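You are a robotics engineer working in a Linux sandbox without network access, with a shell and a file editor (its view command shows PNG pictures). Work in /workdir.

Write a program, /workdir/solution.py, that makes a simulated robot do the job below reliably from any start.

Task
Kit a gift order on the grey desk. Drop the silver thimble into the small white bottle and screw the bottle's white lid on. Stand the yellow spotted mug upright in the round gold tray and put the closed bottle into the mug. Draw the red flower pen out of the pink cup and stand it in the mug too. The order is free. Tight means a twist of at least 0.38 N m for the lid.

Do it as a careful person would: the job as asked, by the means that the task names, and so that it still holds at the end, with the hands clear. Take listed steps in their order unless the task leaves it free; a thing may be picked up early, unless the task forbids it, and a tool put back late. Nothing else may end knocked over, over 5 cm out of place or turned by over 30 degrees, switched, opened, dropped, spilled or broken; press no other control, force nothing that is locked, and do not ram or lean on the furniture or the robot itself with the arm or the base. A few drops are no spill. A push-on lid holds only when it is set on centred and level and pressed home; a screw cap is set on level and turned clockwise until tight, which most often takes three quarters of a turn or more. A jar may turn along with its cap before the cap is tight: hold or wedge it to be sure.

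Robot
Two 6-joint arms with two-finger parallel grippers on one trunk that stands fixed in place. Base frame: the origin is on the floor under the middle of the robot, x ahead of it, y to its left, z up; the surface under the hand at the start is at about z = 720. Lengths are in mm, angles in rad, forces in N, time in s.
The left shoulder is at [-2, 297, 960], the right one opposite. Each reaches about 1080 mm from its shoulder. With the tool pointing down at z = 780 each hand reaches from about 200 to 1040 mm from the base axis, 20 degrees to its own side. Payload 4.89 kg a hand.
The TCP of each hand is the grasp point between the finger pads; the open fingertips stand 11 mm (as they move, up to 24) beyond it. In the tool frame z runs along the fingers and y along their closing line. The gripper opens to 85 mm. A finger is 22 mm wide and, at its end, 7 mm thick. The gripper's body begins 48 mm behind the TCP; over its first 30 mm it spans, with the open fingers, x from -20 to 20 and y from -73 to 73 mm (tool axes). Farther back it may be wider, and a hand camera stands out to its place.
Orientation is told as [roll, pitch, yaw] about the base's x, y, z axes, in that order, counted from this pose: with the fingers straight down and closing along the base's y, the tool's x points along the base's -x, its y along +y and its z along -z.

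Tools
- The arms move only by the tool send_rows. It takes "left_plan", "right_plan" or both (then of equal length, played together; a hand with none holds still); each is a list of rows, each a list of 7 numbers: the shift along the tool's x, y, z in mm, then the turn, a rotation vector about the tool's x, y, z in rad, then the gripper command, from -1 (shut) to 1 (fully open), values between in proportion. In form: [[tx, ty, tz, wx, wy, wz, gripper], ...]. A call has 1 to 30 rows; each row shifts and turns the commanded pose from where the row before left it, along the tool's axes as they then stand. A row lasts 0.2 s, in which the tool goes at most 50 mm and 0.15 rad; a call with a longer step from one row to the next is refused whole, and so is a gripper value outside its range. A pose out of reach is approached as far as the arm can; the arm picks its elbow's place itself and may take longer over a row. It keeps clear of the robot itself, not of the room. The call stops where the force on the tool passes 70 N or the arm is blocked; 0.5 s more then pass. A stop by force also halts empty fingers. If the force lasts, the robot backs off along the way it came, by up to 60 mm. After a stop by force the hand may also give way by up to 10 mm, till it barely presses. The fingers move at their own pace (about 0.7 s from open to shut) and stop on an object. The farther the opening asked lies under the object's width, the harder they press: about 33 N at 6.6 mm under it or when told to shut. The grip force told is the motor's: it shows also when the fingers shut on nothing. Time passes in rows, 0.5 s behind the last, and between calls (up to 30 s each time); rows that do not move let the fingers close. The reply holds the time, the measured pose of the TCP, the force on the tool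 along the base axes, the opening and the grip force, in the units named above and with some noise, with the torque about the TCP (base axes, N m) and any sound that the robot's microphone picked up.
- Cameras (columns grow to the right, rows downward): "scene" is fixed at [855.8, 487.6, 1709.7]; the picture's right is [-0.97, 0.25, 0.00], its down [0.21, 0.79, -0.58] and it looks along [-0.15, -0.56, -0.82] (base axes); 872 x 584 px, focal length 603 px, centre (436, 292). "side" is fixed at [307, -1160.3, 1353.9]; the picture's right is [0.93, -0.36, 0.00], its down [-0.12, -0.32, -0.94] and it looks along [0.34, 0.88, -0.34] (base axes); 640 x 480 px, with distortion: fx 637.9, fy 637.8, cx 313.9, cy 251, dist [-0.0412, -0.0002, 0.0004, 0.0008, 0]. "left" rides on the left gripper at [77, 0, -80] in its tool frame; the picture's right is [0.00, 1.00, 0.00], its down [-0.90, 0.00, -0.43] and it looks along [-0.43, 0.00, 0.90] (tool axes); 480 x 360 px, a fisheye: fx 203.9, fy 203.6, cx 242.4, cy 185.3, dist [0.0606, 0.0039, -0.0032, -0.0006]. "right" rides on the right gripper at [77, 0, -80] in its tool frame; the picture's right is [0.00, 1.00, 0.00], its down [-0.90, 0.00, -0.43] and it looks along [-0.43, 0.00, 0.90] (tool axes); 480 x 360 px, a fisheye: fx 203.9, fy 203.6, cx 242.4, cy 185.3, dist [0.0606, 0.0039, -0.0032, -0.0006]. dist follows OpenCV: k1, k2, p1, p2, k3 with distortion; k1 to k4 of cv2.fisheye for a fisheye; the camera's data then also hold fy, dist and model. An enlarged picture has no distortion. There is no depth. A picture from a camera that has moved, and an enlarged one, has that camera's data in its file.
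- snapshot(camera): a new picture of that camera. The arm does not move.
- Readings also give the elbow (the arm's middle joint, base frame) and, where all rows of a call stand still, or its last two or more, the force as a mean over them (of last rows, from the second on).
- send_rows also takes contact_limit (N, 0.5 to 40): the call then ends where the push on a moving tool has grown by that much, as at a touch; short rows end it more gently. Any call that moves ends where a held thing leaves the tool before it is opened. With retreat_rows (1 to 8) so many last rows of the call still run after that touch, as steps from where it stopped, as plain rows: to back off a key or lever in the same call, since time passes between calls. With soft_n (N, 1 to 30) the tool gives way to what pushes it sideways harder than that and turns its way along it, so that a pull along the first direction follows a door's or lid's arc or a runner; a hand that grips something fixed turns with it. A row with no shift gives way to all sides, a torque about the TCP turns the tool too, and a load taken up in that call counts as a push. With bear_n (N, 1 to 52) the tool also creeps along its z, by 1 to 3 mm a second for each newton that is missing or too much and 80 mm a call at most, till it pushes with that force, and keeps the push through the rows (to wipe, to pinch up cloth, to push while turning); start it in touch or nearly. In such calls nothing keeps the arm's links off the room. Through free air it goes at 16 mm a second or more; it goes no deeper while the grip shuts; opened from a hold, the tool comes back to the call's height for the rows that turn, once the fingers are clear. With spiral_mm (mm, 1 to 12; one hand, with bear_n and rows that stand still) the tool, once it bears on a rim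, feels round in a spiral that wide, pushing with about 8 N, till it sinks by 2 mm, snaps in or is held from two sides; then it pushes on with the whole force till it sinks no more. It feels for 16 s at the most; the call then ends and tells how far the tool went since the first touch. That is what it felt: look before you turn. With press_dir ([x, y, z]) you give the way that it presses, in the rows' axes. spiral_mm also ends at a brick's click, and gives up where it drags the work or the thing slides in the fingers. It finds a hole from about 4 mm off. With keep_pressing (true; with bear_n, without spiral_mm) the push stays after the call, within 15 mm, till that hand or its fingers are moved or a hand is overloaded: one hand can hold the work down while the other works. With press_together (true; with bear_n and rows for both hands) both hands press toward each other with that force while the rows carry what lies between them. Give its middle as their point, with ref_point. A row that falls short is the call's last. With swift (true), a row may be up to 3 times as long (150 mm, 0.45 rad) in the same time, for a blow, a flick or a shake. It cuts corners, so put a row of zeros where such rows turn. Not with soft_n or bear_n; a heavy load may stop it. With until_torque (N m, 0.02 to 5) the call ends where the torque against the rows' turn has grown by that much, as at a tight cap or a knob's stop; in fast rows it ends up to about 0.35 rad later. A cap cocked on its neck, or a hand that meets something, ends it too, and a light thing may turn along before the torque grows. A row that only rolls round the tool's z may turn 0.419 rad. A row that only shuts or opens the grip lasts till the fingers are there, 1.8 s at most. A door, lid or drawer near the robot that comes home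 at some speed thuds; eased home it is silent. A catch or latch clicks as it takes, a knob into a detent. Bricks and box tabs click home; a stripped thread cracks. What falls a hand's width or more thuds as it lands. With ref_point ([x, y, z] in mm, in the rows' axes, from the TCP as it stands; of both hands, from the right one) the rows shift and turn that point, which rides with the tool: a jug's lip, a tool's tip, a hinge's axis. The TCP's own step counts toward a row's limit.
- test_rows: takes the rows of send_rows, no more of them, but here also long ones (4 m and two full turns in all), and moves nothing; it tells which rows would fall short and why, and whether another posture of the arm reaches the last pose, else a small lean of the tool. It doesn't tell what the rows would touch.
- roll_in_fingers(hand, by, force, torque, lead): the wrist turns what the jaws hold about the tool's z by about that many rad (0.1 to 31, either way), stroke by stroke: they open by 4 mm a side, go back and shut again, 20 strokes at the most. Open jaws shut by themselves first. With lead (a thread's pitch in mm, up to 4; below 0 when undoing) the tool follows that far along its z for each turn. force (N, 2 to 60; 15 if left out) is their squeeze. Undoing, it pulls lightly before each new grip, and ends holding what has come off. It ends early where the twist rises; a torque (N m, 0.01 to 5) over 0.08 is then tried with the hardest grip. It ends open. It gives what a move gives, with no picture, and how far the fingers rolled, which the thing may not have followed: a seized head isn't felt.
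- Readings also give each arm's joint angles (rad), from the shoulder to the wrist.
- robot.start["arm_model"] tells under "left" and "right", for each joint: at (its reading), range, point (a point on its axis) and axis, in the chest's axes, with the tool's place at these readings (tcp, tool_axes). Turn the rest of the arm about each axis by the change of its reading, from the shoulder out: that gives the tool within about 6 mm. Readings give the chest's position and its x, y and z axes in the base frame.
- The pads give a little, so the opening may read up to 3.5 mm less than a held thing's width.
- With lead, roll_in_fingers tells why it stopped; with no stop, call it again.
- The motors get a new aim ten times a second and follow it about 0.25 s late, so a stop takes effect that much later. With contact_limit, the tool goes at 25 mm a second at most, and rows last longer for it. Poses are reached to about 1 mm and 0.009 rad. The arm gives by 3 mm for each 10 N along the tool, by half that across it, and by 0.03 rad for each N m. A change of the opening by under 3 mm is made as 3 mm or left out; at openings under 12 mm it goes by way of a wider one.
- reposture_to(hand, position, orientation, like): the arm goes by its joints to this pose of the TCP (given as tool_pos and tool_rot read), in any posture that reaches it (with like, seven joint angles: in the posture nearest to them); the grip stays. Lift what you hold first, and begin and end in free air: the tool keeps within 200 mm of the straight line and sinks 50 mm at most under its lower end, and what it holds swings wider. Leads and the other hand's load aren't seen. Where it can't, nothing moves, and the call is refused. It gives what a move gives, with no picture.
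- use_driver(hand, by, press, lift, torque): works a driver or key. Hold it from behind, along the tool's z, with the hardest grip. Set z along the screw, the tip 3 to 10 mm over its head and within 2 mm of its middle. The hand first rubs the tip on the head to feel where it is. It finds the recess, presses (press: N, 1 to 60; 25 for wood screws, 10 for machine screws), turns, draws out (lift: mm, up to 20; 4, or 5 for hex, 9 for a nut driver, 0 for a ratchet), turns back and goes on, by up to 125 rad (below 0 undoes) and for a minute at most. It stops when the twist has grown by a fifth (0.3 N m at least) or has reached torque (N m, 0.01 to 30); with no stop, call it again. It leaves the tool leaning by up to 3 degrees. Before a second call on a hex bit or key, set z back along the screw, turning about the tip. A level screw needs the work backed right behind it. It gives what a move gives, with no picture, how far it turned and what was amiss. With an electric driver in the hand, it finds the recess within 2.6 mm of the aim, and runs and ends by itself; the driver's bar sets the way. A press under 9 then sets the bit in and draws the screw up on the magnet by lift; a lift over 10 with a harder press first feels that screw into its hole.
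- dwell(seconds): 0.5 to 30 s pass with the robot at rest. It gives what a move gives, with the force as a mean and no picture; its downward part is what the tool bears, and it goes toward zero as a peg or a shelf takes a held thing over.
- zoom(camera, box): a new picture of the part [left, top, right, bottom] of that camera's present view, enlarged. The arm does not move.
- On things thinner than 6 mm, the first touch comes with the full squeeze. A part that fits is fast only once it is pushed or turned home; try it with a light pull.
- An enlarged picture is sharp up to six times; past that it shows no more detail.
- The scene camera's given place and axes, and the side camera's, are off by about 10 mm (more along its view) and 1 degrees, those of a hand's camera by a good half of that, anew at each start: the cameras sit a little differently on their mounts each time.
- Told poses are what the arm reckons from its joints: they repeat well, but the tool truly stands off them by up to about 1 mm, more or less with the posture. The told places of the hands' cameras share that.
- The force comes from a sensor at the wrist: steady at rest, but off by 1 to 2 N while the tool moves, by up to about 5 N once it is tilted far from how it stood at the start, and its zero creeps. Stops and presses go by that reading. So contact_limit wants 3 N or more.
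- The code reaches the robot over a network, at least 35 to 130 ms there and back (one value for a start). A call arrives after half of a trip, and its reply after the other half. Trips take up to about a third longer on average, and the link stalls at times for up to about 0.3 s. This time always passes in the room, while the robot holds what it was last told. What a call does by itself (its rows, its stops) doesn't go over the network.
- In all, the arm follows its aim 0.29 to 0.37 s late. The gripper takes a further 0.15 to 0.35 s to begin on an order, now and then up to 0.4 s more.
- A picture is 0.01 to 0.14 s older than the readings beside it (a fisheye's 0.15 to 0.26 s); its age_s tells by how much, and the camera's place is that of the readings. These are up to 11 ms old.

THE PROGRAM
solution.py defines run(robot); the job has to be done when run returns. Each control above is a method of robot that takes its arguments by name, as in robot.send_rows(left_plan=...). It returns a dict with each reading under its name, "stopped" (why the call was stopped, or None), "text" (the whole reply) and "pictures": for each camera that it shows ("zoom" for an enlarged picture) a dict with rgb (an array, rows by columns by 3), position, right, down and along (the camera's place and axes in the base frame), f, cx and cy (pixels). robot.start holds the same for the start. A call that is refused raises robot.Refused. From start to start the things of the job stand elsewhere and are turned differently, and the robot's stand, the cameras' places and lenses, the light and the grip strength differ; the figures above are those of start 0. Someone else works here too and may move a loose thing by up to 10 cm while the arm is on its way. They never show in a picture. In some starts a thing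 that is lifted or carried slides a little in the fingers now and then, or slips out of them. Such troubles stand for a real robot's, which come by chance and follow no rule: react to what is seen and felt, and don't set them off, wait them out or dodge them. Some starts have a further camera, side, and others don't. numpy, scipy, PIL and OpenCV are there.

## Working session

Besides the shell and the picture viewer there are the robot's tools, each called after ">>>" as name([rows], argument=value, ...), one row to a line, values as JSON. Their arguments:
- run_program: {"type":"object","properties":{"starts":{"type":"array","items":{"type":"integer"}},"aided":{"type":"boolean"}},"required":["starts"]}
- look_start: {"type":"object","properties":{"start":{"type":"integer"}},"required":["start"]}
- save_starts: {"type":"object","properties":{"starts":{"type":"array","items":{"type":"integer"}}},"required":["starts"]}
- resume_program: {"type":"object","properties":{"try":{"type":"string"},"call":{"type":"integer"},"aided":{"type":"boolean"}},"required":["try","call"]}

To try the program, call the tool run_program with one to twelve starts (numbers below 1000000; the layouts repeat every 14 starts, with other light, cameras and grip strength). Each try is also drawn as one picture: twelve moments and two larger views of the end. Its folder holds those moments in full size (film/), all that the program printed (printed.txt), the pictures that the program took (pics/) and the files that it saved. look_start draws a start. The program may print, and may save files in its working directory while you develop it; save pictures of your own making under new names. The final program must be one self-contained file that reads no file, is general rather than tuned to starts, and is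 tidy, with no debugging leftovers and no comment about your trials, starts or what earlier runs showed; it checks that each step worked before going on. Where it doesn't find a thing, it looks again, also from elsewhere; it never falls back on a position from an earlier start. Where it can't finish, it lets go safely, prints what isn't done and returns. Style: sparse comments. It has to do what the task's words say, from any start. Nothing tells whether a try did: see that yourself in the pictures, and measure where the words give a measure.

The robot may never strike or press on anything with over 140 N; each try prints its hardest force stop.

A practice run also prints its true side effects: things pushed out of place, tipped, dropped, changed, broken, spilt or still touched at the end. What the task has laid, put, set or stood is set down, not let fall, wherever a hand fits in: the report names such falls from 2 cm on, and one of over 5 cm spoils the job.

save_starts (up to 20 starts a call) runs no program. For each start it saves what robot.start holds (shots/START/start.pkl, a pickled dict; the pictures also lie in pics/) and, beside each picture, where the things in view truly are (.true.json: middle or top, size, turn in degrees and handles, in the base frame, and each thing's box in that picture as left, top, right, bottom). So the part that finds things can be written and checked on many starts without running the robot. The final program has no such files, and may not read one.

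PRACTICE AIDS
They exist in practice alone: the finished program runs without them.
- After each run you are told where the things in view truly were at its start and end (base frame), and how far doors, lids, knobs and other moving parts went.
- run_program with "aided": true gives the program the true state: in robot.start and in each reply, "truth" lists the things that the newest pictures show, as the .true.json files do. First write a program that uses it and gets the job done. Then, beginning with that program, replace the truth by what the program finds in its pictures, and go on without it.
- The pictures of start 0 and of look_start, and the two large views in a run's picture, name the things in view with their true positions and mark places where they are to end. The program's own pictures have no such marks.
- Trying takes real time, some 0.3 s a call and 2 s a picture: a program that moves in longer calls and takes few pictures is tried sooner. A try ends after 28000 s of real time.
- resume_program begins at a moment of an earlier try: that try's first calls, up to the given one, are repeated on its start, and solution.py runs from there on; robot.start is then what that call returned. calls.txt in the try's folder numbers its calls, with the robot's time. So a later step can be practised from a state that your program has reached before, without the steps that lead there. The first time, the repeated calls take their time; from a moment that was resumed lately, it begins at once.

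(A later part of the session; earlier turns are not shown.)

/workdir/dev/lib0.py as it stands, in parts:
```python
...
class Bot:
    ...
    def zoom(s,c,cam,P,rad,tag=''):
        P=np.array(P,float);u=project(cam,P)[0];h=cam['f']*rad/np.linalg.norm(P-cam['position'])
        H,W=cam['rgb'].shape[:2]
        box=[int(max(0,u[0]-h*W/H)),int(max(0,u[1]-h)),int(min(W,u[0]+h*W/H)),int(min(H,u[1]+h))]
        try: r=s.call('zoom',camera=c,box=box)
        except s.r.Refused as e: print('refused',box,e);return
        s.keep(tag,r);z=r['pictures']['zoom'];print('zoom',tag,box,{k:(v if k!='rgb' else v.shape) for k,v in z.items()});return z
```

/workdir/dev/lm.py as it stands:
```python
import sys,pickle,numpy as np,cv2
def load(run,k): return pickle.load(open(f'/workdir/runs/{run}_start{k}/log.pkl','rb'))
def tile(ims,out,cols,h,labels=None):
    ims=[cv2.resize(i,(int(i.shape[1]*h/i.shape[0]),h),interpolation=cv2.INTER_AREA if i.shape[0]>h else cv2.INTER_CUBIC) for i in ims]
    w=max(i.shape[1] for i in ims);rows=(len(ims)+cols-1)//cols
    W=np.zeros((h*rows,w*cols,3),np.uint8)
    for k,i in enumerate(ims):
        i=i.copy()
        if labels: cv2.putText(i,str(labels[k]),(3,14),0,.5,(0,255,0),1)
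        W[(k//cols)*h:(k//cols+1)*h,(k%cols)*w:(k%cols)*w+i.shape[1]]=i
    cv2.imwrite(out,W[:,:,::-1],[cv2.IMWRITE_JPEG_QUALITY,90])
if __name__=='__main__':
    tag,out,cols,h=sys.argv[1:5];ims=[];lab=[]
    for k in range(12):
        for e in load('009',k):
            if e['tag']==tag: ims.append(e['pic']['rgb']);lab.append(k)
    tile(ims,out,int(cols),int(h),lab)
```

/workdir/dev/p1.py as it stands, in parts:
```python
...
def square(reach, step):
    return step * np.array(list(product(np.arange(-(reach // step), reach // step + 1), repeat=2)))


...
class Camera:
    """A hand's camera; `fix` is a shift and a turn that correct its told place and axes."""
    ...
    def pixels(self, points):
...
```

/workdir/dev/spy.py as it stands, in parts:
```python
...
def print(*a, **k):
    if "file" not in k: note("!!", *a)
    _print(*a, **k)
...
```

View /tmp/t45.png

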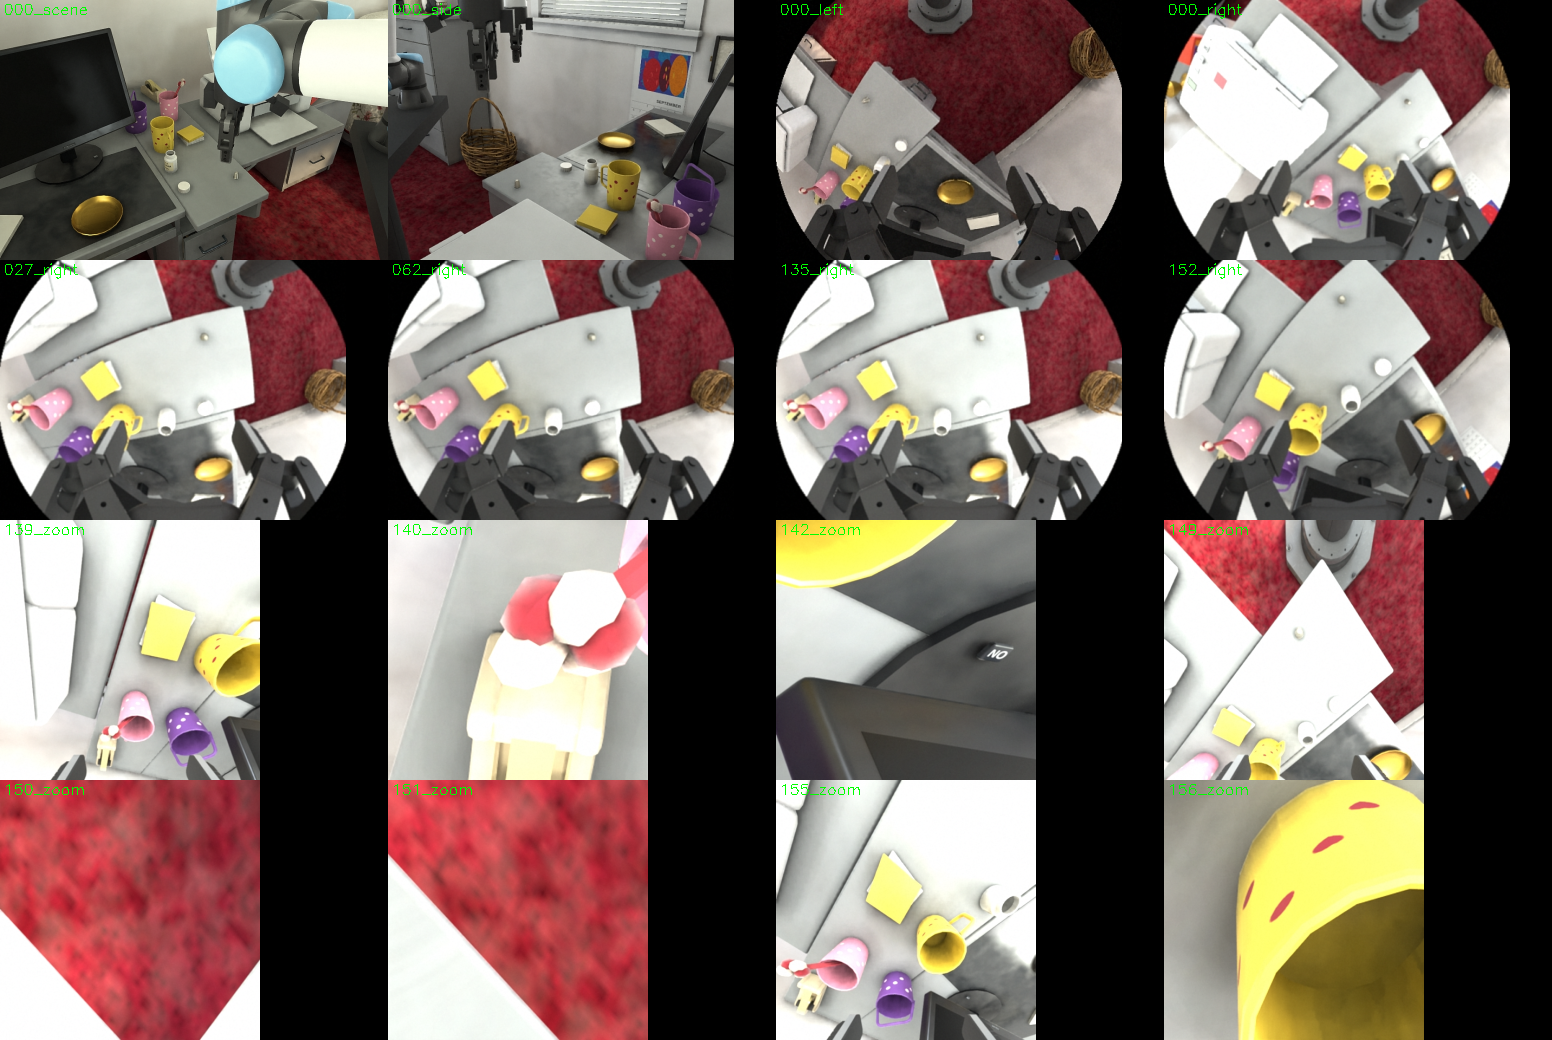

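```bash
cd /workdir/dev && cat > expo.py <<'EOF'
import sys,json,glob,numpy as np,cv2
from PIL import Image
exec(''.join(l for l in open('/workdir/dev/p1.py') if '# DEV' not in l))
def load(f):
    d=json.load(open(f[:-4]+'.json')); d['rgb']=np.array(Image.open(f).convert('RGB')); return d
def desk_level(d,pts):
    c=Camera(d,np.zeros(6)); u,v=c.pixels(pts); h,w=d['rgb'].shape[:2]
    ok=(u>2)&(v>2)&(u<w-3)&(v<h-3)&(((pts-c.eye)@c.axes)[:,2]>0)
    if ok.sum()<3: return None
    return np.median(d['rgb'][v[ok].astype(int),u[ok].astype(int)],0)
pts=np.array([np.r_[[640,-150]+p,740] for p in square(40,10)])
if __name__=='__main__':
    for f in sorted(glob.glob(sys.argv[1]+'/pics/*.png'))[:int(sys.argv[2])]:
        d=load(f); print(f.split('/')[-1], np.round(d['position']), 'f',d['f'], 'mean',d['rgb'].mean().round(), 'med',np.median(d['rgb']), 'sat',(d['rgb'].min(2)>250).mean().round(2), 'desk',desk_level(d,pts))
EOF
python3 expo.py ../runs/036_start45 122
```

```text
000_left.png [ 475.   91. 1149.] f 203.9 mean 85.0 med 65.0 sat 0.0 desk [168. 165. 158.]
000_right.png [ 462. -386. 1194.] f 203.9 mean 151.0 med 163.0 sat 0.24 desk [238. 243. 235.]
000_scene.png [ 494.  573. 1432.] f 682.3 mean 95.0 med 81.0 sat 0.0 desk [127. 131. 116.]
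000_side.png [ 645. -955. 1258.] f 590.0 mean 106.0 med 107.0 sat 0.0 desk [153. 156. 150.]
008_zoom.png [ 620. -170. 1081.] f 247.9 mean 169.0 med 190.0 sat 0.16 desk [251. 254. 249.]
009_zoom.png [ 620. -170. 1081.] f 1181.5 mean 127.0 med 82.0 sat 0.0 desk None
010_zoom.png [ 620. -170. 1080.] f 1027.8 mean 117.0 med 75.0 sat 0.15 desk None
014_zoom.png [ 729. -310. 1065.] f 245.2 mean 198.0 med 211.0 sat 0.25 desk [255. 255. 255.]
015_zoom.png [ 729. -310. 1065.] f 1459.7 mean 188.0 med 201.0 sat 0.15 desk None
020_zoom.png [ 729.  -70. 1080.] f 245.2 mean 181.0 med 217.0 sat 0.37 desk [255. 255. 255.]
021_zoom.png [ 729.  -70. 1080.] f 1215.3 mean 102.0 med 74.0 sat 0.02 desk None
026_zoom.png [ 569. -230. 1079.] f 246.5 mean 180.0 med 208.0 sat 0.3 desk [255. 255. 255.]
027_right.png [ 569. -230. 1079.] f 203.9 mean 140.0 med 134.0 sat 0.09 desk [235. 240. 232.]
033_zoom.png [ 707. -381. 1065.] f 245.2 mean 209.0 med 229.0 sat 0.31 desk None
034_zoom.png [ 707. -381. 1065.] f 1790.6 mean 209.0 med 208.0 sat 0.13 desk None
035_zoom.png [ 707. -381. 1065.] f 1714.4 mean 146.0 med 139.0 sat 0.03 desk None
041_zoom.png [ 620. -170. 1080.] f 245.2 mean 180.0 med 211.0 sat 0.33 desk [255. 255. 255.]
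042_zoom.png [ 620. -170. 1080.] f 1171.2 mean 140.0 med 93.0 sat 0.05 desk None
043_zoom.png [ 620. -170. 1080.] f 1057.5 mean 130.0 med 87.0 sat 0.15 desk None
044_zoom.png [ 620. -170. 1080.] f 1790.6 mean 215.0 med 224.0 sat 0.18 desk None
048_zoom.png [ 729. -310. 1064.] f 246.5 mean 203.0 med 220.0 sat 0.3 desk [255. 255. 255.]
049_zoom.png [ 729. -310. 1064.] f 1774.9 mean 126.0 med 95.0 sat 0.0 desk None
050_zoom.png [ 729. -310. 1064.] f 1654.6 mean 150.0 med 141.0 sat 0.0 desk None
051_zoom.png [ 729. -310. 1064.] f 1457.1 mean 179.0 med 184.0 sat 0.07 desk None
055_zoom.png [ 731.  -70. 1080.] f 245.2 mean 184.0 med 227.0 sat 0.4 desk [255. 255. 255.]
056_zoom.png [ 731.  -70. 1080.] f 1199.1 mean 107.0 med 78.0 sat 0.02 desk None
061_zoom.png [ 570. -231. 1079.] f 246.5 mean 184.0 med 218.0 sat 0.36 desk [255. 255. 255.]
062_right.png [ 570. -231. 1079.] f 203.9 mean 127.0 med 120.0 sat 0.04 desk [211. 216. 210.]
068_zoom.png [ 707. -381. 1065.] f 245.2 mean 207.0 med 225.0 sat 0.28 desk None
069_zoom.png [ 707. -381. 1065.] f 1790.6 mean 214.0 med 217.0 sat 0.17 desk None
074_zoom.png [ 620. -170. 1080.] f 245.2 mean 174.0 med 199.0 sat 0.23 desk [255. 255. 255.]
075_zoom.png [ 620. -170. 1080.] f 1178.1 mean 145.0 med 98.0 sat 0.23 desk None
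076_zoom.png [ 620. -170. 1080.] f 975.5 mean 117.0 med 84.0 sat 0.0 desk None
081_zoom.png [ 730. -310. 1064.] f 246.5 mean 202.0 med 219.0 sat 0.29 desk [255. 255. 255.]
082_zoom.png [ 730. -310. 1064.] f 1751.7 mean 114.0 med 88.0 sat 0.0 desk None
083_zoom.png [ 730. -310. 1064.] f 1451.9 mean 185.0 med 195.0 sat 0.11 desk None
088_zoom.png [ 730.  -70. 1079.] f 245.2 mean 182.0 med 221.0 sat 0.38 desk [255. 255. 255.]
089_zoom.png [ 730.  -70. 1079.] f 1054.7 mean 112.0 med 82.0 sat 0.01 desk None
094_zoom.png [ 570. -229. 1080.] f 246.5 mean 172.0 med 196.0 sat 0.19 desk [254. 255. 252.]
095_right.png [ 570. -229. 1080.] f 203.9 mean 131.0 med 125.0 sat 0.05 desk [219. 223. 217.]
100_zoom.png [ 707. -380. 1064.] f 245.2 mean 212.0 med 237.0 sat 0.36 desk None
101_zoom.png [ 707. -380. 1064.] f 1790.6 mean 204.0 med 202.0 sat 0.11 desk None
102_zoom.png [ 707. -380. 1064.] f 1171.2 mean 134.0 med 97.0 sat 0.0 desk None
103_zoom.png [ 707. -380. 1064.] f 879.7 mean 186.0 med 215.0 sat 0.04 desk None
109_zoom.png [ 620. -170. 1080.] f 246.5 mean 185.0 med 223.0 sat 0.37 desk [255. 255. 255.]
110_zoom.png [ 620. -170. 1080.] f 1176.3 mean 139.0 med 92.0 sat 0.05 desk None
111_zoom.png [ 620. -170. 1080.] f 1057.5 mean 118.0 med 77.0 sat 0.13 desk None
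112_zoom.png [ 620. -170. 1080.] f 776.3 mean 119.0 med 85.0 sat 0.0 desk None
120_zoom.png [ 730. -311. 1065.] f 246.5 mean 206.0 med 227.0 sat 0.33 desk [255. 255. 255.]
121_zoom.png [ 730. -311. 1065.] f 1790.6 mean 139.0 med 107.0 sat 0.0 desk None
122_zoom.png [ 730. -311. 1065.] f 1465.1 mean 182.0 med 188.0 sat 0.09 desk None
127_zoom.png [ 730.  -70. 1079.] f 245.2 mean 181.0 med 217.0 sat 0.37 desk [255. 255. 255.]
128_zoom.png [ 730.  -70. 1079.] f 1384.5 mean 173.0 med 220.0 sat 0.26 desk None
134_zoom.png [ 571. -230. 1080.] f 246.5 mean 178.0 med 204.0 sat 0.25 desk [255. 255. 255.]
135_right.png [ 571. -230. 1080.] f 203.9 mean 145.0 med 141.0 sat 0.14 desk [244. 250. 243.]
139_zoom.png [ 708. -381. 1064.] f 245.2 mean 212.0 med 236.0 sat 0.35 desk None
140_zoom.png [ 708. -381. 1064.] f 1790.6 mean 212.0 med 213.0 sat 0.15 desk None
142_zoom.png [ 708. -381. 1064.] f 1141.3 mean 120.0 med 90.0 sat 0.0 desk None
149_zoom.png [ 620. -170. 1080.] f 246.5 mean 185.0 med 221.0 sat 0.37 desk [255. 255. 255.]
150_zoom.png [ 620. -170. 1080.] f 1037.1 mean 124.0 med 82.0 sat 0.15 desk None
151_zoom.png [ 620. -170. 1080.] f 1167.8 mean 138.0 med 91.0 sat 0.04 desk None
152_right.png [ 620. -170. 1080.] f 203.9 mean 135.0 med 145.0 sat 0.05 desk [209. 214. 207.]
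155_zoom.png [ 729. -310. 1064.] f 245.2 mean 201.0 med 217.0 sat 0.28 desk [255. 255. 255.]
156_zoom.png [ 729. -310. 1064.] f 1658.0 mean 154.0 med 147.0 sat 0.0 desk None
157_zoom.png [ 729. -310. 1064.] f 1459.7 mean 185.0 med 198.0 sat 0.11 desk None
164_zoom.png [ 729.  -70. 1080.] f 245.2 mean 170.0 med 196.0 sat 0.13 desk [248. 253. 246.]
165_zoom.png [ 729.  -70. 1080.] f 1517.5 mean 199.0 med 199.0 sat 0.16 desk None
169_zoom.png [ 606.  -40. 1069.] f 1763.2 mean 218.0 med 222.0 sat 0.16 desk None
174_zoom.png [ 542. -154.  979.] f 1589.3 mean 196.0 med 205.0 sat 0.13 desk None
178_zoom.png [665.  -1. 979.] f 1352.0 mean 198.0 med 196.0 sat 0.15 desk None
183_zoom.png [ 737. -136.  979.] f 1352.0 mean 208.0 med 215.0 sat 0.16 desk None
186_zoom.png [ 690. -154.  979.] f 1243.5 mean 206.0 med 211.0 sat 0.15 desk None
195_zoom.png [ 688.   33. 1070.] f 1763.2 mean 138.0 med 129.0 sat 0.0 desk None
200_zoom.png [557.  43. 980.] f 1614.8 mean 150.0 med 141.0 sat 0.0 desk None
207_zoom.png [750.  -5. 980.] f 1354.3 mean 147.0 med 139.0 sat 0.0 desk None
210_zoom.png [ 656. -129.  980.] f 1354.3 mean 149.0 med 142.0 sat 0.0 desk None
215_zoom.png [619. -91. 980.] f 1261.0 mean 147.0 med 138.0 sat 0.0 desk None
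220_zoom.png [ 739.  113. 1046.] f 240.0 mean 95.0 med 77.0 sat 0.0 desk None
221_zoom.png [ 739.  113. 1046.] f 756.6 mean 93.0 med 73.0 sat 0.0 desk None
229_right.png [ 620. -170. 1079.] f 203.9 mean 141.0 med 153.0 sat 0.07 desk [219. 223. 216.]
234_zoom.png [ 620. -170. 1079.] f 242.5 mean 179.0 med 209.0 sat 0.33 desk [255. 255. 255.]
235_zoom.png [ 620. -170. 1079.] f 1308.1 mean 220.0 med 230.0 sat 0.0 desk None
236_zoom.png [ 620. -170. 1079.] f 1543.7 mean 158.0 med 136.0 sat 0.14 desk None
237_zoom.png [ 620. -170. 1079.] f 1467.7 mean 188.0 med 229.0 sat 0.36 desk None
238_zoom.png [ 620. -170. 1079.] f 857.2 mean 165.0 med 153.0 sat 0.45 desk None
241_zoom.png [ 728. -309. 1064.] f 242.5 mean 181.0 med 189.0 sat 0.05 desk [245.  250.5 244. ]
242_zoom.png [ 729. -309. 1064.] f 928.3 mean 220.0 med 233.0 sat 0.14 desk None
243_zoom.png [ 729. -309. 1064.] f 809.8 mean 188.0 med 202.0 sat 0.06 desk None
244_zoom.png [ 729. -309. 1064.] f 912.5 mean 210.0 med 217.0 sat 0.13 desk None
249_zoom.png [ 730.  -70. 1080.] f 243.8 mean 176.0 med 203.0 sat 0.32 desk [255. 255. 255.]
255_zoom.png [ 570. -229. 1080.] f 243.8 mean 179.0 med 207.0 sat 0.32 desk [255. 255. 255.]
260_zoom.png [ 707. -380. 1064.] f 243.7 mean 214.0 med 242.0 sat 0.39 desk None
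265_zoom.png [ 805.  108. 1065.] f 238.7 mean 94.0 med 81.0 sat 0.0 desk None
266_zoom.png [ 805.  108. 1065.] f 729.2 mean 100.0 med 76.0 sat 0.0 desk None
275_right.png [ 620. -169. 1079.] f 203.9 mean 147.0 med 160.0 sat 0.09 desk [228. 233. 227.]
282_zoom.png [ 459. -168. 1065.] f 243.9 mean 153.0 med 146.0 sat 0.17 desk [255. 255. 255.]
283_zoom.png [ 459. -168. 1065.] f 1631.1 mean 218.0 med 222.0 sat 0.0 desk [227.  230.5 222.5]
284_zoom.png [ 459. -168. 1065.] f 1790.6 mean 184.0 med 207.0 sat 0.16 desk None
291_zoom.png [ 676. -148. 1064.] f 243.9 mean 199.0 med 241.0 sat 0.38 desk [255. 255. 255.]
292_zoom.png [ 676. -148. 1064.] f 941.3 mean 187.0 med 199.0 sat 0.0 desk None
295_zoom.png [ 744. -255. 1065.] f 243.7 mean 202.0 med 227.0 sat 0.33 desk [255. 255. 255.]
296_zoom.png [ 744. -255. 1065.] f 809.0 mean 210.0 med 213.0 sat 0.11 desk None
301_zoom.png [ 619. -170. 1080.] f 243.8 mean 177.0 med 205.0 sat 0.32 desk [255. 255. 255.]
305_zoom.png [ 730. -310. 1064.] f 242.5 mean 205.0 med 225.0 sat 0.33 desk [255. 255. 255.]
310_zoom.png [ 729.  -70. 1079.] f 242.5 mean 178.0 med 209.0 sat 0.35 desk [255. 255. 255.]
313_zoom.png [ 570. -230. 1079.] f 242.5 mean 181.0 med 212.0 sat 0.35 desk [255. 255. 255.]
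317_zoom.png [ 707. -380. 1064.] f 242.5 mean 212.0 med 237.0 sat 0.36 desk None
322_zoom.png [ 805.  108. 1065.] f 238.7 mean 92.0 med 79.0 sat 0.0 desk None
323_zoom.png [ 805.  108. 1065.] f 723.3 mean 94.0 med 71.0 sat 0.0 desk None
332_right.png [ 620. -171. 1080.] f 203.9 mean 141.0 med 153.0 sat 0.07 desk [220. 225. 218.]
336_zoom.png [ 458. -168. 1065.] f 243.8 mean 156.0 med 149.0 sat 0.22 desk [255. 255. 255.]
337_zoom.png [ 458. -168. 1065.] f 1624.5 mean 230.0 med 234.0 sat 0.0 desk [236.5 241.5 233. ]
338_zoom.png [ 458. -168. 1065.] f 1790.6 mean 189.0 med 211.0 sat 0.16 desk None
344_zoom.png [ 677. -147. 1065.] f 243.8 mean 202.0 med 248.0 sat 0.43 desk [255. 255. 255.]
345_zoom.png [ 677. -147. 1065.] f 945.7 mean 185.0 med 197.0 sat 0.0 desk None
349_zoom.png [ 744. -254. 1064.] f 243.8 mean 201.0 med 226.0 sat 0.32 desk [255. 255. 255.]
350_zoom.png [ 744. -254. 1064.] f 813.9 mean 203.0 med 203.0 sat 0.06 desk None
353_zoom.png [ 620. -170. 1080.] f 243.7 mean 179.0 med 209.0 sat 0.34 desk [255. 255. 255.]
357_zoom.png [ 729. -310. 1064.] f 242.5 mean 196.0 med 208.0 sat 0.24 desk [255. 255. 255.]
361_zoom.png [ 730.  -71. 1080.] f 243.8 mean 180.0 med 216.0 sat 0.38 desk [255. 255. 255.]
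366_zoom.png [ 570. -231. 1080.] f 243.9 mean 178.0 med 205.0 sat 0.31 desk [255. 255. 255.]
370_zoom.png [ 707. -380. 1064.] f 242.5 mean 205.0 med 223.0 sat 0.24 desk None
```

```bash
cd /workdir/dev && cat > expo2.py <<'EOF'
from expo import *
import os,re
seen={}
for r in sorted(glob.glob('../runs/*_start*')):
    k=int(r.split('start')[-1])
    if len(glob.glob(r+'/pics/*zoom.png'))>len(glob.glob(seen.get(k,'/none')+'/pics/*zoom.png')) and int(r.split('/')[-1][:3])>=18: seen[k]=r
for k,r in sorted(seen.items()):
    out=[]
    for side in('left','right'):
        f=r+f'/pics/000_{side}.png'
        if not os.path.exists(f): continue
        d=load(f); h,w=d['rgb'].shape[:2]; yy,xx=np.mgrid[:h,:w]; m=np.hypot(xx-w/2,yy-h/2)<230
        out.append(f"{side} mean {d['rgb'][m].mean():.0f} sat {(d['rgb'].max(2)>252)[m].mean():.2f} desk {desk_level(d,pts)}")
    z=sorted(glob.glob(r+'/pics/*zoom.png'))
    d=load(z[0]); 
    print(k,r.split('/')[-1],len(z),' | '.join(out),'| first zoom mean %.0f desk'%d['rgb'].mean(),desk_level(d,pts))
EOF
python3 expo2.py
```

```text
26 030_start26 22  | first zoom mean 99 desk [117. 116. 118.]
28 033_start28 40  | first zoom mean 105 desk [122. 125. 126.]
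29 025_start29 34  | first zoom mean 107 desk [122. 120. 112.]
30 035_start30 71 left mean 93 sat 0.00 desk [159. 161. 164.] | right mean 127 sat 0.00 desk [169. 162. 158.] | first zoom mean 130 desk [184. 177. 177.]
31 035_start31 92 left mean 105 sat 0.01 desk [180. 184. 185.] | right mean 119 sat 0.02 desk [165. 167. 167.] | first zoom mean 139 desk [202. 204. 204.]
32 035_start32 66 left mean 107 sat 0.01 desk [185. 180. 179.] | right mean 123 sat 0.00 desk [171. 165. 161.] | first zoom mean 133 desk [198. 191. 187.]
33 035_start33 69 left mean 81 sat 0.00 desk [145. 150. 155.] | right mean 115 sat 0.02 desk [158. 167. 171.] | first zoom mean 106 desk [167. 176. 181.]
34 035_start34 71 left mean 87 sat 0.00 desk [155. 156. 155.] | right mean 114 sat 0.00 desk [152. 151. 147.] | first zoom mean 104 desk [158. 158. 153.]
35 035_start35 66 left mean 99 sat 0.00 desk [174. 173. 172.] | right mean 119 sat 0.00 desk [152. 148. 144.] | first zoom mean 126 desk [192. 188. 182.]
36 035_start36 69 left mean 75 sat 0.00 desk [138. 144. 148.] | right mean 95 sat 0.00 desk [113. 124. 132.] | first zoom mean 95 desk [132. 146. 153.]
37 035_start37 66 left mean 79 sat 0.00 desk [151. 150. 150.] | right mean 105 sat 0.00 desk [162. 160. 159.] | first zoom mean 100 desk [165. 165. 163.]
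38 035_start38 70 left mean 87 sat 0.00 desk [153. 157. 152.] | right mean 125 sat 0.03 desk [173. 172. 172.] | first zoom mean 127 desk [177. 177. 179.]
39 035_start39 66 left mean 78 sat 0.00 desk [157. 150. 145.] | right mean 122 sat 0.00 desk [173. 170. 167.] | first zoom mean 100 desk [174. 171. 168.]
40 035_start40 64 left mean 81 sat 0.00 desk [142. 144. 152.] | right mean 107 sat 0.00 desk [136. 134. 137.] | first zoom mean 109 desk [164. 161. 164.]
41 035_start41 68 left mean 86 sat 0.00 desk [140. 143. 146.] | right mean 145 sat 0.22 desk [199. 201. 208.] | first zoom mean 135 desk [193. 195. 204.]
42 036_start42 67 left mean 78 sat 0.00 desk [137. 137. 132.] | right mean 108 sat 0.00 desk [129. 131. 127.] | first zoom mean 104 desk [151. 153. 150.]
43 036_start43 71 left mean 106 sat 0.03 desk [189. 187. 190.] | right mean 110 sat 0.00 desk [156. 155. 155.] | first zoom mean 129 desk [207. 207. 209.]
44 036_start44 81 left mean 102 sat 0.02 desk [159. 166. 171.] | right mean 118 sat 0.00 desk [140. 142. 141.] | first zoom mean 125 desk [167. 171. 169.]
45 036_start45 110 left mean 90 sat 0.00 desk [168. 165. 158.] | right mean 165 sat 0.29 desk [238. 243. 235.] | first zoom mean 169 desk [251. 254. 249.]
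46 036_start46 63 left mean 74 sat 0.00 desk [132. 137. 140.] | right mean 99 sat 0.00 desk [126. 132. 134.] | first zoom mean 101 desk [147. 155. 156.]
47 036_start47 67 left mean 82 sat 0.00 desk [153. 159. 162.] | right mean 136 sat 0.04 desk [196. 197. 200.] | first zoom mean 124 desk [203. 204. 207.]
48 036_start48 66 left mean 107 sat 0.01 desk [181. 183. 185.] | right mean 127 sat 0.04 desk [146. 171. 186.] | first zoom mean 133 desk [170. 199. 217.]
49 036_start49 67 left mean 101 sat 0.01 desk [185. 185. 183.] | right mean 112 sat 0.00 desk [153. 154. 155.] | first zoom mean 115 desk [169. 170. 173.]
50 036_start50 63 left mean 72 sat 0.00 desk [132. 131. 131.] | right mean 102 sat 0.00 desk [132. 133. 135.] | first zoom mean 98 desk [149. 150. 152.]
51 036_start51 26 left mean 104 sat 0.03 desk [191. 192. 187.] | right mean 125 sat 0.00 desk [162. 167. 172.] | first zoom mean 113 desk [180. 187. 193.]
52 036_start52 63 left mean 87 sat 0.00 desk [154. 161. 160.] | right mean 117 sat 0.00 desk [141. 144. 138.] | first zoom mean 98 desk [138. 141. 139.]
53 036_start53 63 left mean 83 sat 0.00 desk [162. 162. 163.] | right mean 112 sat 0.00 desk [153. 158. 161.] | first zoom mean 108 desk [177. 182. 185.]
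```

```bash
cd /workdir/dev && for k in 42 47 49 51; do echo == $k; cat ../runs/036_start$k/printed.txt | cut -c1-150; ls ../runs/036_start$k/pics | grep png | sed -n 20,40p | tr '\n' ' '; echo; done; sed -n 66,112p ../runs/036_start51/calls.txt | tr '\n' ';'; ls ../runs/036_start51/film
```

```text
== 42
Trouble: the right hand missed the thimble.
The gift order is kitted.
106_zoom.png 107_zoom.png 108_zoom.png 111_zoom.png 112_zoom.png 113_zoom.png 123_zoom.png 138_zoom.png 142_zoom.png 143_zoom.png 149_zoom.png 166_zoom.png 172_zoom.png 179_zoom.png 180_zoom.png 181_zoom.png 188_zoom.png 200_zoom.png 213_zoom.png 221_zoom.png 225_zoom.png 
== 47
Trouble: the right hand missed the thimble.
The gift order is kitted.
086_zoom.png 087_zoom.png 088_zoom.png 093_zoom.png 094_zoom.png 095_zoom.png 102_zoom.png 113_zoom.png 120_zoom.png 121_zoom.png 125_zoom.png 140_zoom.png 146_zoom.png 152_zoom.png 153_zoom.png 154_zoom.png 159_zoom.png 174_zoom.png 186_zoom.png 194_zoom.png 202_zoom.png 
== 49
Trouble: the right hand missed the thimble.
The gift order is kitted.
081_zoom.png 082_zoom.png 083_zoom.png 087_zoom.png 088_zoom.png 089_zoom.png 096_zoom.png 107_zoom.png 112_zoom.png 113_zoom.png 119_zoom.png 129_zoom.png 136_zoom.png 143_zoom.png 144_zoom.png 145_zoom.png 151_zoom.png 167_zoom.png 176_zoom.png 185_zoom.png 192_zoom.png 
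== 51
Trouble: the right hand missed the thimble.
Trouble: no room for the right hand at the thimble.
Trouble: no room for the right hand at the thimble.
Trouble: no room for the right hand at the thimble.
Trouble: no room for the right hand at the thimble.
Trouble: no room for the right hand at the thimble.
Trouble: no room for the right hand at the thimble.
Stopped: no room for the right hand at the thimble. Not done: drop the thimble into the bottle; set the lid on the bottle; screw the lid tight; bring 
089_zoom.png 090_zoom.png 091_zoom.png 098_zoom.png 099_zoom.png 100_zoom.png 106_zoom.png 117_zoom.png 121_zoom.png 127_zoom.png 131_zoom.png 133_zoom.png 
66 98.4 s send_rows;67 99.7 s send_rows;68 101.0 s send_rows;69 102.2 s send_rows;70 102.3 s snapshot;71 103.6 s send_rows;72 103.7 s zoom;73 104.0 s zoom;74 104.2 s zoom;75 106.5 s send_rows;76 107.8 s send_rows;77 109.0 s send_rows;78 110.3 s send_rows;79 111.5 s send_rows;80 111.6 s zoom;81 111.7 s zoom;82 111.9 s zoom;83 113.4 s send_rows;84 115.7 s send_rows;85 117.0 s send_rows;86 118.2 s send_rows;87 118.3 s zoom;88 119.6 s send_rows;89 122.3 s send_rows;90 124.3 s send_rows;91 125.7 s send_rows;92 127.6 s send_rows;93 128.4 s send_rows;94 129.7 s send_rows;95 130.9 s send_rows;96 131.0 s zoom;97 133.1 s send_rows;98 134.3 s send_rows;99 135.6 s send_rows;100 135.7 s zoom;101 137.7 s send_rows;102 138.9 s send_rows;103 140.2 s send_rows;104 141.4 s send_rows;105 141.5 s zoom;106 143.7 s send_rows;107 145.0 s send_rows;108 146.2 s send_rows;109 146.3 s zoom;110 146.6 s zoom;111 147.5 s send_rows;112 148.3 s send_rows;00_0s.png
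01_13s.png
02_24s.png
03_42s.png
04_57s.png
05_69s.png
06_80s.png
07_93s.png
08_104s.png
09_124s.png
10_139s.png
11_153s.png
```

```bash
cd /workdir/dev && python3 -c "
import lm,json
from PIL import Image
import numpy as np
L=[(42,['123','138','142','143']),(47,['102','113','120','121']),(49,['096','107','112','113']),(51,['106','117','121','127']),(51,['131','133'])]
ims=[];lab=[]
for k,ids in L:
  for i in ids:
    f=f'../runs/036_start{k}/pics/{i}_zoom'
    ims.append(np.array(Image.open(f+'.png').convert('RGB'))); p=json.load(open(f+'.json'))['position']; lab.append(f'{k} {i} {np.round(p)}')
lm.tile(ims,'/tmp/t.png',4,260,lab)
"; grep -h "thimble" ../runs/035_start3?/log.txt | grep -i "moved\|missed\|LOST" | head -30
```

```text
93 t129    moved thimble (612.00 -104.00 751.00) (630.00 -166.00 883.00) 0
103 t139    moved thimble (630.00 -166.00 883.00) (570.00 -266.00 903.00) 0
109 t146    moved thimble (570.00 -266.00 903.00) (651.00 -265.00 883.00) 0
113 t151    moved thimble (651.00 -265.00 883.00) (651.00 -266.00 817.00) 0
118 t160    moved thimble (651.00 -266.00 817.00) (648.00 -265.00 755.00) 0
136 t187    moved thimble (648.00 -265.00 755.00) (588.00 -173.00 755.00) 0
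247 t375    moved thimble (588.00 -173.00 755.00) (662.00 -60.00 885.00) 1
250 t376    moved thimble (662.00 -60.00 885.00) (662.00 -60.00 877.00) 1
260 t395    moved thimble (662.00 -60.00 877.00) (663.00 -59.00 759.00) 0
354 t533    moved thimble (663.00 -59.00 759.00) (868.00 107.00 791.00) 1
357 t537    moved thimble (868.00 107.00 791.00) (867.00 108.00 765.00) 1
84 t122    moved thimble (558.00 -167.00 751.00) (564.00 -170.00 751.00) 0
109 t160    moved thimble (564.00 -170.00 751.00) (580.00 -176.00 751.00) 0
143 t210    moved thimble (580.00 -176.00 751.00) (776.00 -147.00 883.00) 0
147 t216    moved thimble (776.00 -147.00 883.00) (777.00 -147.00 817.00) 0
154 t227    moved thimble (777.00 -147.00 817.00) (778.00 -149.00 752.00) 97
172 t256    moved thimble (778.00 -149.00 752.00) (590.00 -173.00 752.00) 98
279 t442    moved thimble (591.00 -172.00 752.00) (668.00 -60.00 882.00) 98
282 t444    moved thimble (668.00 -60.00 882.00) (666.00 -60.00 875.00) 98
294 t466    moved thimble (666.00 -60.00 875.00) (669.00 -58.00 756.00) 98
377 t590    moved thimble (669.00 -57.00 756.00) (672.00 -41.00 756.00) 97
405 t624    moved thimble (672.00 -41.00 756.00) (776.00 41.00 758.00) 98
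438 t663    moved thimble (776.00 41.00 758.00) (903.00 120.00 789.00) 99
441 t667    moved thimble (903.00 120.00 789.00) (905.00 118.00 763.00) 99
94 t142    moved thimble (694.00 -143.00 751.00) (707.00 -270.00 882.00) 1
98 t147    moved thimble (707.00 -270.00 882.00) (706.00 -270.00 815.00) 0
104 t157    moved thimble (706.00 -270.00 815.00) (705.00 -270.00 752.00) 98
126 t192    moved thimble (705.00 -270.00 752.00) (594.00 -172.00 752.00) 98
226 t375    moved thimble (594.00 -172.00 752.00) (670.00 -57.00 882.00) 97
229 t377    moved thimble (670.00 -57.00 882.00) (670.00 -59.00 874.00) 97
```

View /tmp/t.png

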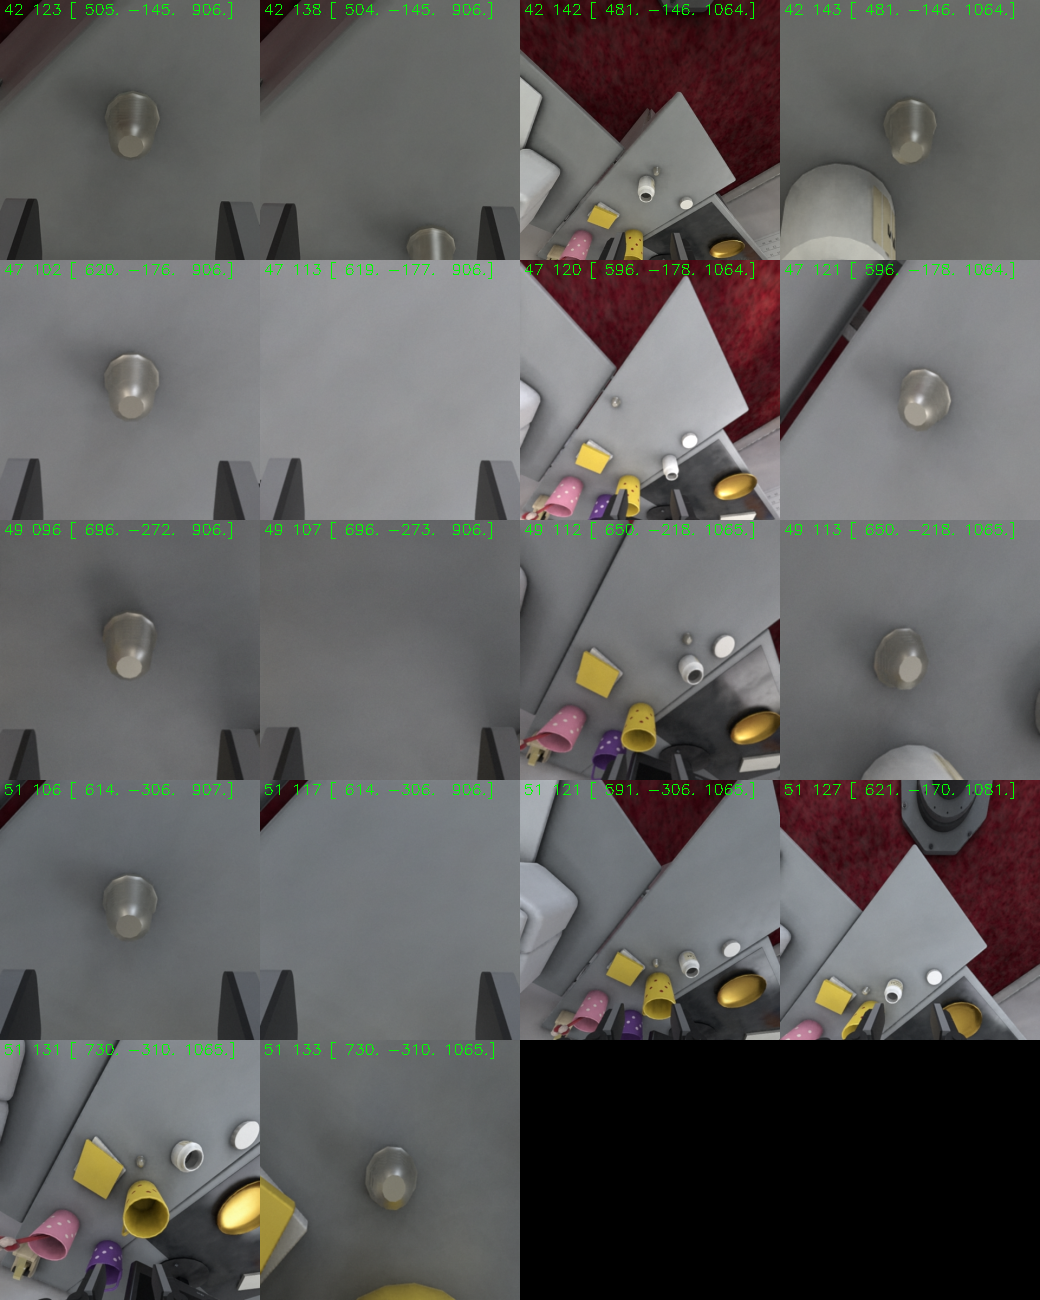

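```bash
cd /workdir/dev && for f in ../runs/0*_start*/log.txt; do grep -H "LOST\|missed\|does not stay\|was moved" $f | cut -c9-120; done | head -60; ls ../runs | awk -F_ '{print $1}' | uniq -c | tr '\n' ';'
```

```text
014_start0/log.txt:349 t536 !! serve_mug: the left hand missed the mug
014_start0/log.txt:375 t571 LOST tray
014_start0/log.txt:397 t599 LOST mug
014_start0/log.txt:437 t648 LOST mug
016_start12/log.txt:111 t148 LOST thimble
016_start12/log.txt:160 t188 LOST thimble
016_start7/log.txt:93 t139 !! drop_thimble: the right hand missed the thimble
016_start7/log.txt:101 t147 LOST thimble
016_start8/log.txt:255 t376 LOST mug
018_start1/log.txt:99 t11 LOST lid
018_start1/log.txt:120 t33 LOST lid
019_start1/log.txt:76 t111 LOST lid
022_start16/log.txt:99 t149 LOST bottle
022_start16/log.txt:188 t280 LOST lid
022_start16/log.txt:239 t339 LOST lid
022_start16/log.txt:288 t395 LOST lid
022_start16/log.txt:340 t454 LOST lid
022_start17/log.txt:168 t245 LOST lid
022_start19/log.txt:122 t169 LOST lid
022_start19/log.txt:145 t190 LOST lid
022_start19/log.txt:169 t208 LOST lid
022_start19/log.txt:196 t229 LOST lid
022_start20/log.txt:164 t234 LOST lid
024_start29/log.txt:282 t442 LOST closed bottle
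024_start29/log.txt:294 t460 LOST closed bottle
024_start29/log.txt:353 t528 LOST closed bottle
033_start28/log.txt:241 t424 LOST mug
035_start30/log.txt:93 t129 LOST bottle
035_start33/log.txt:207 t343 LOST mug
035_start41/log.txt:119 t162 LOST lid
      1 002;      1 003;      1 004;      1 005;      1 006;      1 007;      1 008;     12 009;      1 010;      1 011;      1 012;      1 013;      1 014;      6 015;     10 016;      1 017;      1 018;      1 019;      1 020;      1 021;      6 022;      5 023;      4 024;      1 025;      1 026;      1 027;      1 028;      1 029;      1 030;      1 031;      1 032;      1 033;      1 034;     12 035;     12 036;
```

```bash
cd /workdir/dev && grep -B12 -A10 "LOST bottle" ../runs/035_start30/log.txt | cut -c1-190; echo ======; grep -B8 -A10 "LOST mug" ../runs/035_start33/log.txt | cut -c1-190;  echo ======; grep -B8 -A12 "LOST lid" ../runs/035_start41/log.txt | cut -c1-190; echo =====;  grep -B6 -A14 "missed the thimble" ../runs/016_start7/log.txt | cut -c1-190
```

```text
76 t105    err cup [0.6 -1.0] tilt 0 z (740.00 850.00)
76 t105 pad [759.0 -339.2 740.0] 1.00
76 t105 STEP drop_thimble
77 t106 room [-7.9 -8.6 0.6 -4.84 16.91 11.86 24.55 21.94]
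82 t113    moved calcium bottle (630.00 -167.00 775.00) (650.00 -266.00 775.00) 0
82 t113 sight right thimble [612.6 -104.6 740.0] (([0.15 0.04 0.00] 0.97) ([10.2 -13.3 0.0] 0.21))
82 t113    err thimble [0.79 -0.58] tilt 0 z (740.00 762.00)
82 t113 room [-7.8 -8.6 0.4 -4.71 16.84 11.95 24.54 21.99]
82 t113 room [-7.8 -8.6 0.4 -4.71 16.84 11.95 24.54 21.99]
85 t119 take thimble 16.80 33.10
93 t129    moved thimble (612.00 -104.00 751.00) (630.00 -166.00 883.00) 0
93 t129 sight right bottle [630.2 -166.9 740.0] (([20.2 -20.9 0.0] 0.24) ([7.5 -21.3 0.0] 0.17))
93 t129 LOST bottle
95 t131 search bottle (([701.4 -413.9 740.0] 0.96) ([410.0 -311.1 740.0] 0.94) ([770.6 -3.1 740.0] 0.86))
96 t131 sight right bottle [770.6 -3.1 740.0] (([-1.6 0.9 0.0] 0.54) ([-13.0 9.5 0.0] 0.40))
103 t139    moved thimble (630.00 -166.00 883.00) (570.00 -266.00 903.00) 0
103 t139 search bottle (([649.7 -266.1 740.0] 1.00) ([732.8 17.3 740.0] 0.94) ([629.3 -312.5 740.0] 0.89))
104 t139 sight right bottle [649.7 -266.1 740.0] (([0.71 -0.01 0.00] 1.00) ([0.66 -0.01 0.00] 1.00))
104 t139    err bottle [0.43 -0.10] tilt 0 z (740.00 810.00)
109 t146    moved thimble (570.00 -266.00 903.00) (651.00 -265.00 883.00) 0
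109 t146 sight right bottle [650.4 -266.1 740.0] (([0.57 -0.58 0.00] 1.00) ([10.2 -5.6 0.0] 0.25))
109 t146    err bottle [1.00 -0.67] tilt 0 z (740.00 810.00)
113 t151    moved thimble (651.00 -265.00 883.00) (651.00 -266.00 817.00) 0
======
190 t313 twist 0.03 -0.46
191 t314 twist 0.13 -0.46
192 t316 twist 0.34 -0.47
193 t317 twist 0.51 -0.48
200 t332 STEP stage_mug
201 t333 room [45.4 43.4 48.4 42.67 52.08]
207 t343    moved mug (966.00 -258.00 795.00) (915.00 -221.00 795.00) 0
207 t343 sight right mug [954.4 -247.7 740.0] ()
207 t343 LOST mug
210 t348 search mug (([903.1 -212.0 740.0] 0.97) ([903.2 -212.0 740.0] 0.97) ([903.1 -211.9 740.0] 0.97))
211 t348 sight right mug [903.1 -212.0 740.0] (([-0.24 0.25 0.00] 0.97) ([-0.22 0.19 0.00] 0.97))
211 t348    err mug [0.47 -0.64] tilt 0 z (740.00 850.00)
211 t348 handle 322.00
211 t348 room [47.4 44.7 51.0 43.02 53.86]
214 t354 sight right mug [902.9 -211.8 740.0] (([0.18 -0.19 0.00] 0.89) ([0.18 -0.22 0.00] 0.89))
214 t354    err mug [0.65 -0.83] tilt 0 z (740.00 850.00)
214 t354 handle 322.00
214 t354 room [47.4 44.7 51.0 43.02 53.86]
214 t354 room [47.4 44.7 51.0 43.02 53.86]
======
109 t150 sight right bottle [604.2 -317.2 740.0] (([0.85 0.06 0.00] 0.76))
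109 t150    err bottle [2.0 -1.2] tilt 0 z (740.00 810.00)
117 t162    moved thimble (603.00 -316.00 817.00) (604.00 -323.00 755.00) 0
117 t162 sight right bottle [604.2 -317.2 740.0] (([0.37 0.24 0.00] 1.00) ([-5.9 -18.2 0.0] 0.31))
117 t162    err bottle [1.5 -1.0] tilt 0 z (740.00 810.00)
118 t162 filled 1.64
118 t162 STEP seat_lid
119 t162 sight right lid [672.1 -106.7 740.0] (([22.3 7.5 0.0] 0.42) ([14.6 -15.2 0.0] 0.32))
119 t162 LOST lid
125 t171 search lid (([672.3 -107.1 740.0] 1.00) ([826.0 -75.8 740.0] 0.64) ([825.9 -75.8 740.0] 0.64))
126 t171 sight right lid [672.3 -107.1 740.0] (([0.17 0.13 0.00] 1.00))
126 t171    err lid [0.47 -0.96] tilt 0 z (740.00 755.00)
127 t173 room [57.2 44.5 70.4 39.85 59.87 40.70 47.27 39.50]
131 t178 sight right bottle [604.5 -317.0 740.0] (([-0.06 -0.17 0.00] 1.00) ([-8.3 -0.6 0.0] 0.49))
131 t178    err bottle [1.5 -1.1] tilt 0 z (740.00 810.00)
131 t178 room [57.3 44.5 70.5 39.86 59.81 40.67 47.19 39.48]
131 t178 room [57.3 44.5 70.5 39.86 59.81 40.67 47.19 39.48]
137 t189 take bottle 39.70 26.50
142 t197 stop right stopped in row 7 (right hand): the force on the tool changed by as much as was asked; the  [552.8 -207.7 795.8 0.00 -0.00 0.00] 39.70
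142 t197 down bottle True [552.9 -207.6 0.1]
145 t201    moved thimble (604.00 -323.00 755.00) (552.00 -214.00 755.00) 0
=====
82 t122 room [8.0 7.3 8.0 16.78 23.56 20.82 26.55 20.87]
86 t127 sight right thimble [749.9 -218.2 740.0] (([-0.10 -0.64 0.00] 0.94) ([12.9 6.4 0.0] 0.15))
86 t127    err thimble [-0.15 -0.85] tilt 0 z (740.00 762.00)
86 t127 room [8.0 7.9 8.0 17.24 24.00 20.68 26.72 20.86]
86 t127 room [8.0 7.9 8.0 17.24 24.00 20.68 26.72 20.86]
92 t137 take thimble 0.00 15.20
93 t139 !! drop_thimble: the right hand missed the thimble
94 t139    moved thimble (750.00 -218.00 751.00) (809.00 -280.00 751.00) 0
94 t139 scene ((thimble (809.00 -280.00 751.00) 0) (calcium bottle (745.00 -135.00 775.00) 0) (mug (895.00 -258.00 795.00) 0) (flower pen (874.00 -458.00 830.00) 29) (lid (707.00 -70.00 747.
95 t141 STEP drop_thimble
96 t142 room [8.0 7.9 8.0 17.24 24.00 20.68 26.72 20.86]
101 t147 sight right thimble [749.8 -218.8 740.0] ()
101 t147 LOST thimble
104 t152 search thimble (([809.7 -280.0 740.0] 0.81) ([938.9 -296.7 740.0] 0.72) ([935.5 -213.7 740.0] 0.69))
105 t152 sight right thimble [809.7 -280.0 740.0] (([-0.72 0.82 0.00] 0.99))
105 t152    err thimble [-0.02 0.78] tilt 0 z (740.00 762.00)
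105 t152 room [-0.0 0.1 -4.9 5.00 -19.75 -4.97 -16.00 -17.01]
111 t160 sight right thimble [809.0 -279.2 740.0] (([0.11 -0.93 0.00] 0.79) ([5.1 6.6 0.0] 0.21))
111 t160    err thimble [0.09 -0.15] tilt 0 z (740.00 762.00)
111 t160 room [-0.9 -0.8 -5.4 5.00 -19.51 -4.15 -16.90 -17.42]
111 t160 room [-0.9 -0.8 -5.4 5.00 -19.51 -4.15 -16.90 -17.42]
```

>>> save_starts(starts=[1000,1001,1002,1003,1004,1005,1006,1007,1008,1009,1010,1011,1012,1013,1014,1015,1016,1017,1018,1019])

```text
shots/1000: start.pkl, pics/000_scene.true.json, pics/000_right.true.json, pics/000_left.true.json, pics/000_side.true.json
shots/1001: start.pkl, pics/000_scene.true.json, pics/000_right.true.json, pics/000_left.true.json, pics/000_side.true.json
shots/1002: start.pkl, pics/000_scene.true.json, pics/000_right.true.json, pics/000_left.true.json, pics/000_side.true.json
shots/1003: start.pkl, pics/000_scene.true.json, pics/000_right.true.json, pics/000_left.true.json, pics/000_side.true.json
shots/1004: start.pkl, pics/000_scene.true.json, pics/000_right.true.json, pics/000_left.true.json, pics/000_side.true.json
shots/1005: start.pkl, pics/000_scene.true.json, pics/000_right.true.json, pics/000_left.true.json, pics/000_side.true.json
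shots/1006: start.pkl, pics/000_scene.true.json, pics/000_right.true.json, pics/000_left.true.json, pics/000_side.true.json
shots/1007: start.pkl, pics/000_scene.true.json, pics/000_right.true.json, pics/000_left.true.json, pics/000_side.true.json
shots/1008: start.pkl, pics/000_scene.true.json, pics/000_right.true.json, pics/000_left.true.json, pics/000_side.true.json
shots/1009: start.pkl, pics/000_scene.true.json, pics/000_right.true.json, pics/000_left.true.json, pics/000_side.true.json
shots/1010: start.pkl, pics/000_scene.true.json, pics/000_right.true.json, pics/000_left.true.json, pics/000_side.true.json
shots/1011: start.pkl, pics/000_scene.true.json, pics/000_right.true.json, pics/000_left.true.json, pics/000_side.true.json
shots/1012: start.pkl, pics/000_scene.true.json, pics/000_right.true.json, pics/000_left.true.json, pics/000_side.true.json
shots/1013: start.pkl, pics/000_scene.true.json, pics/000_right.true.json, pics/000_left.true.json, pics/000_side.true.json
shots/1014: start.pkl, pics/000_scene.true.json, pics/000_right.true.json, pics/000_left.true.json, pics/000_side.true.json
shots/1015: start.pkl, pics/000_scene.true.json, pics/000_right.true.json, pics/000_left.true.json, pics/000_side.true.json
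shots/1016: start.pkl, pics/000_scene.true.json, pics/000_right.true.json, pics/000_left.true.json, pics/000_side.true.json
shots/1017: start.pkl, pics/000_scene.true.json, pics/000_right.true.json, pics/000_left.true.json, pics/000_side.true.json
shots/1018: start.pkl, pics/000_scene.true.json, pics/000_right.true.json, pics/000_left.true.json, pics/000_side.true.json
shots/1019: start.pkl, pics/000_scene.true.json, pics/000_right.true.json, pics/000_left.true.json, pics/000_side.true.json
```

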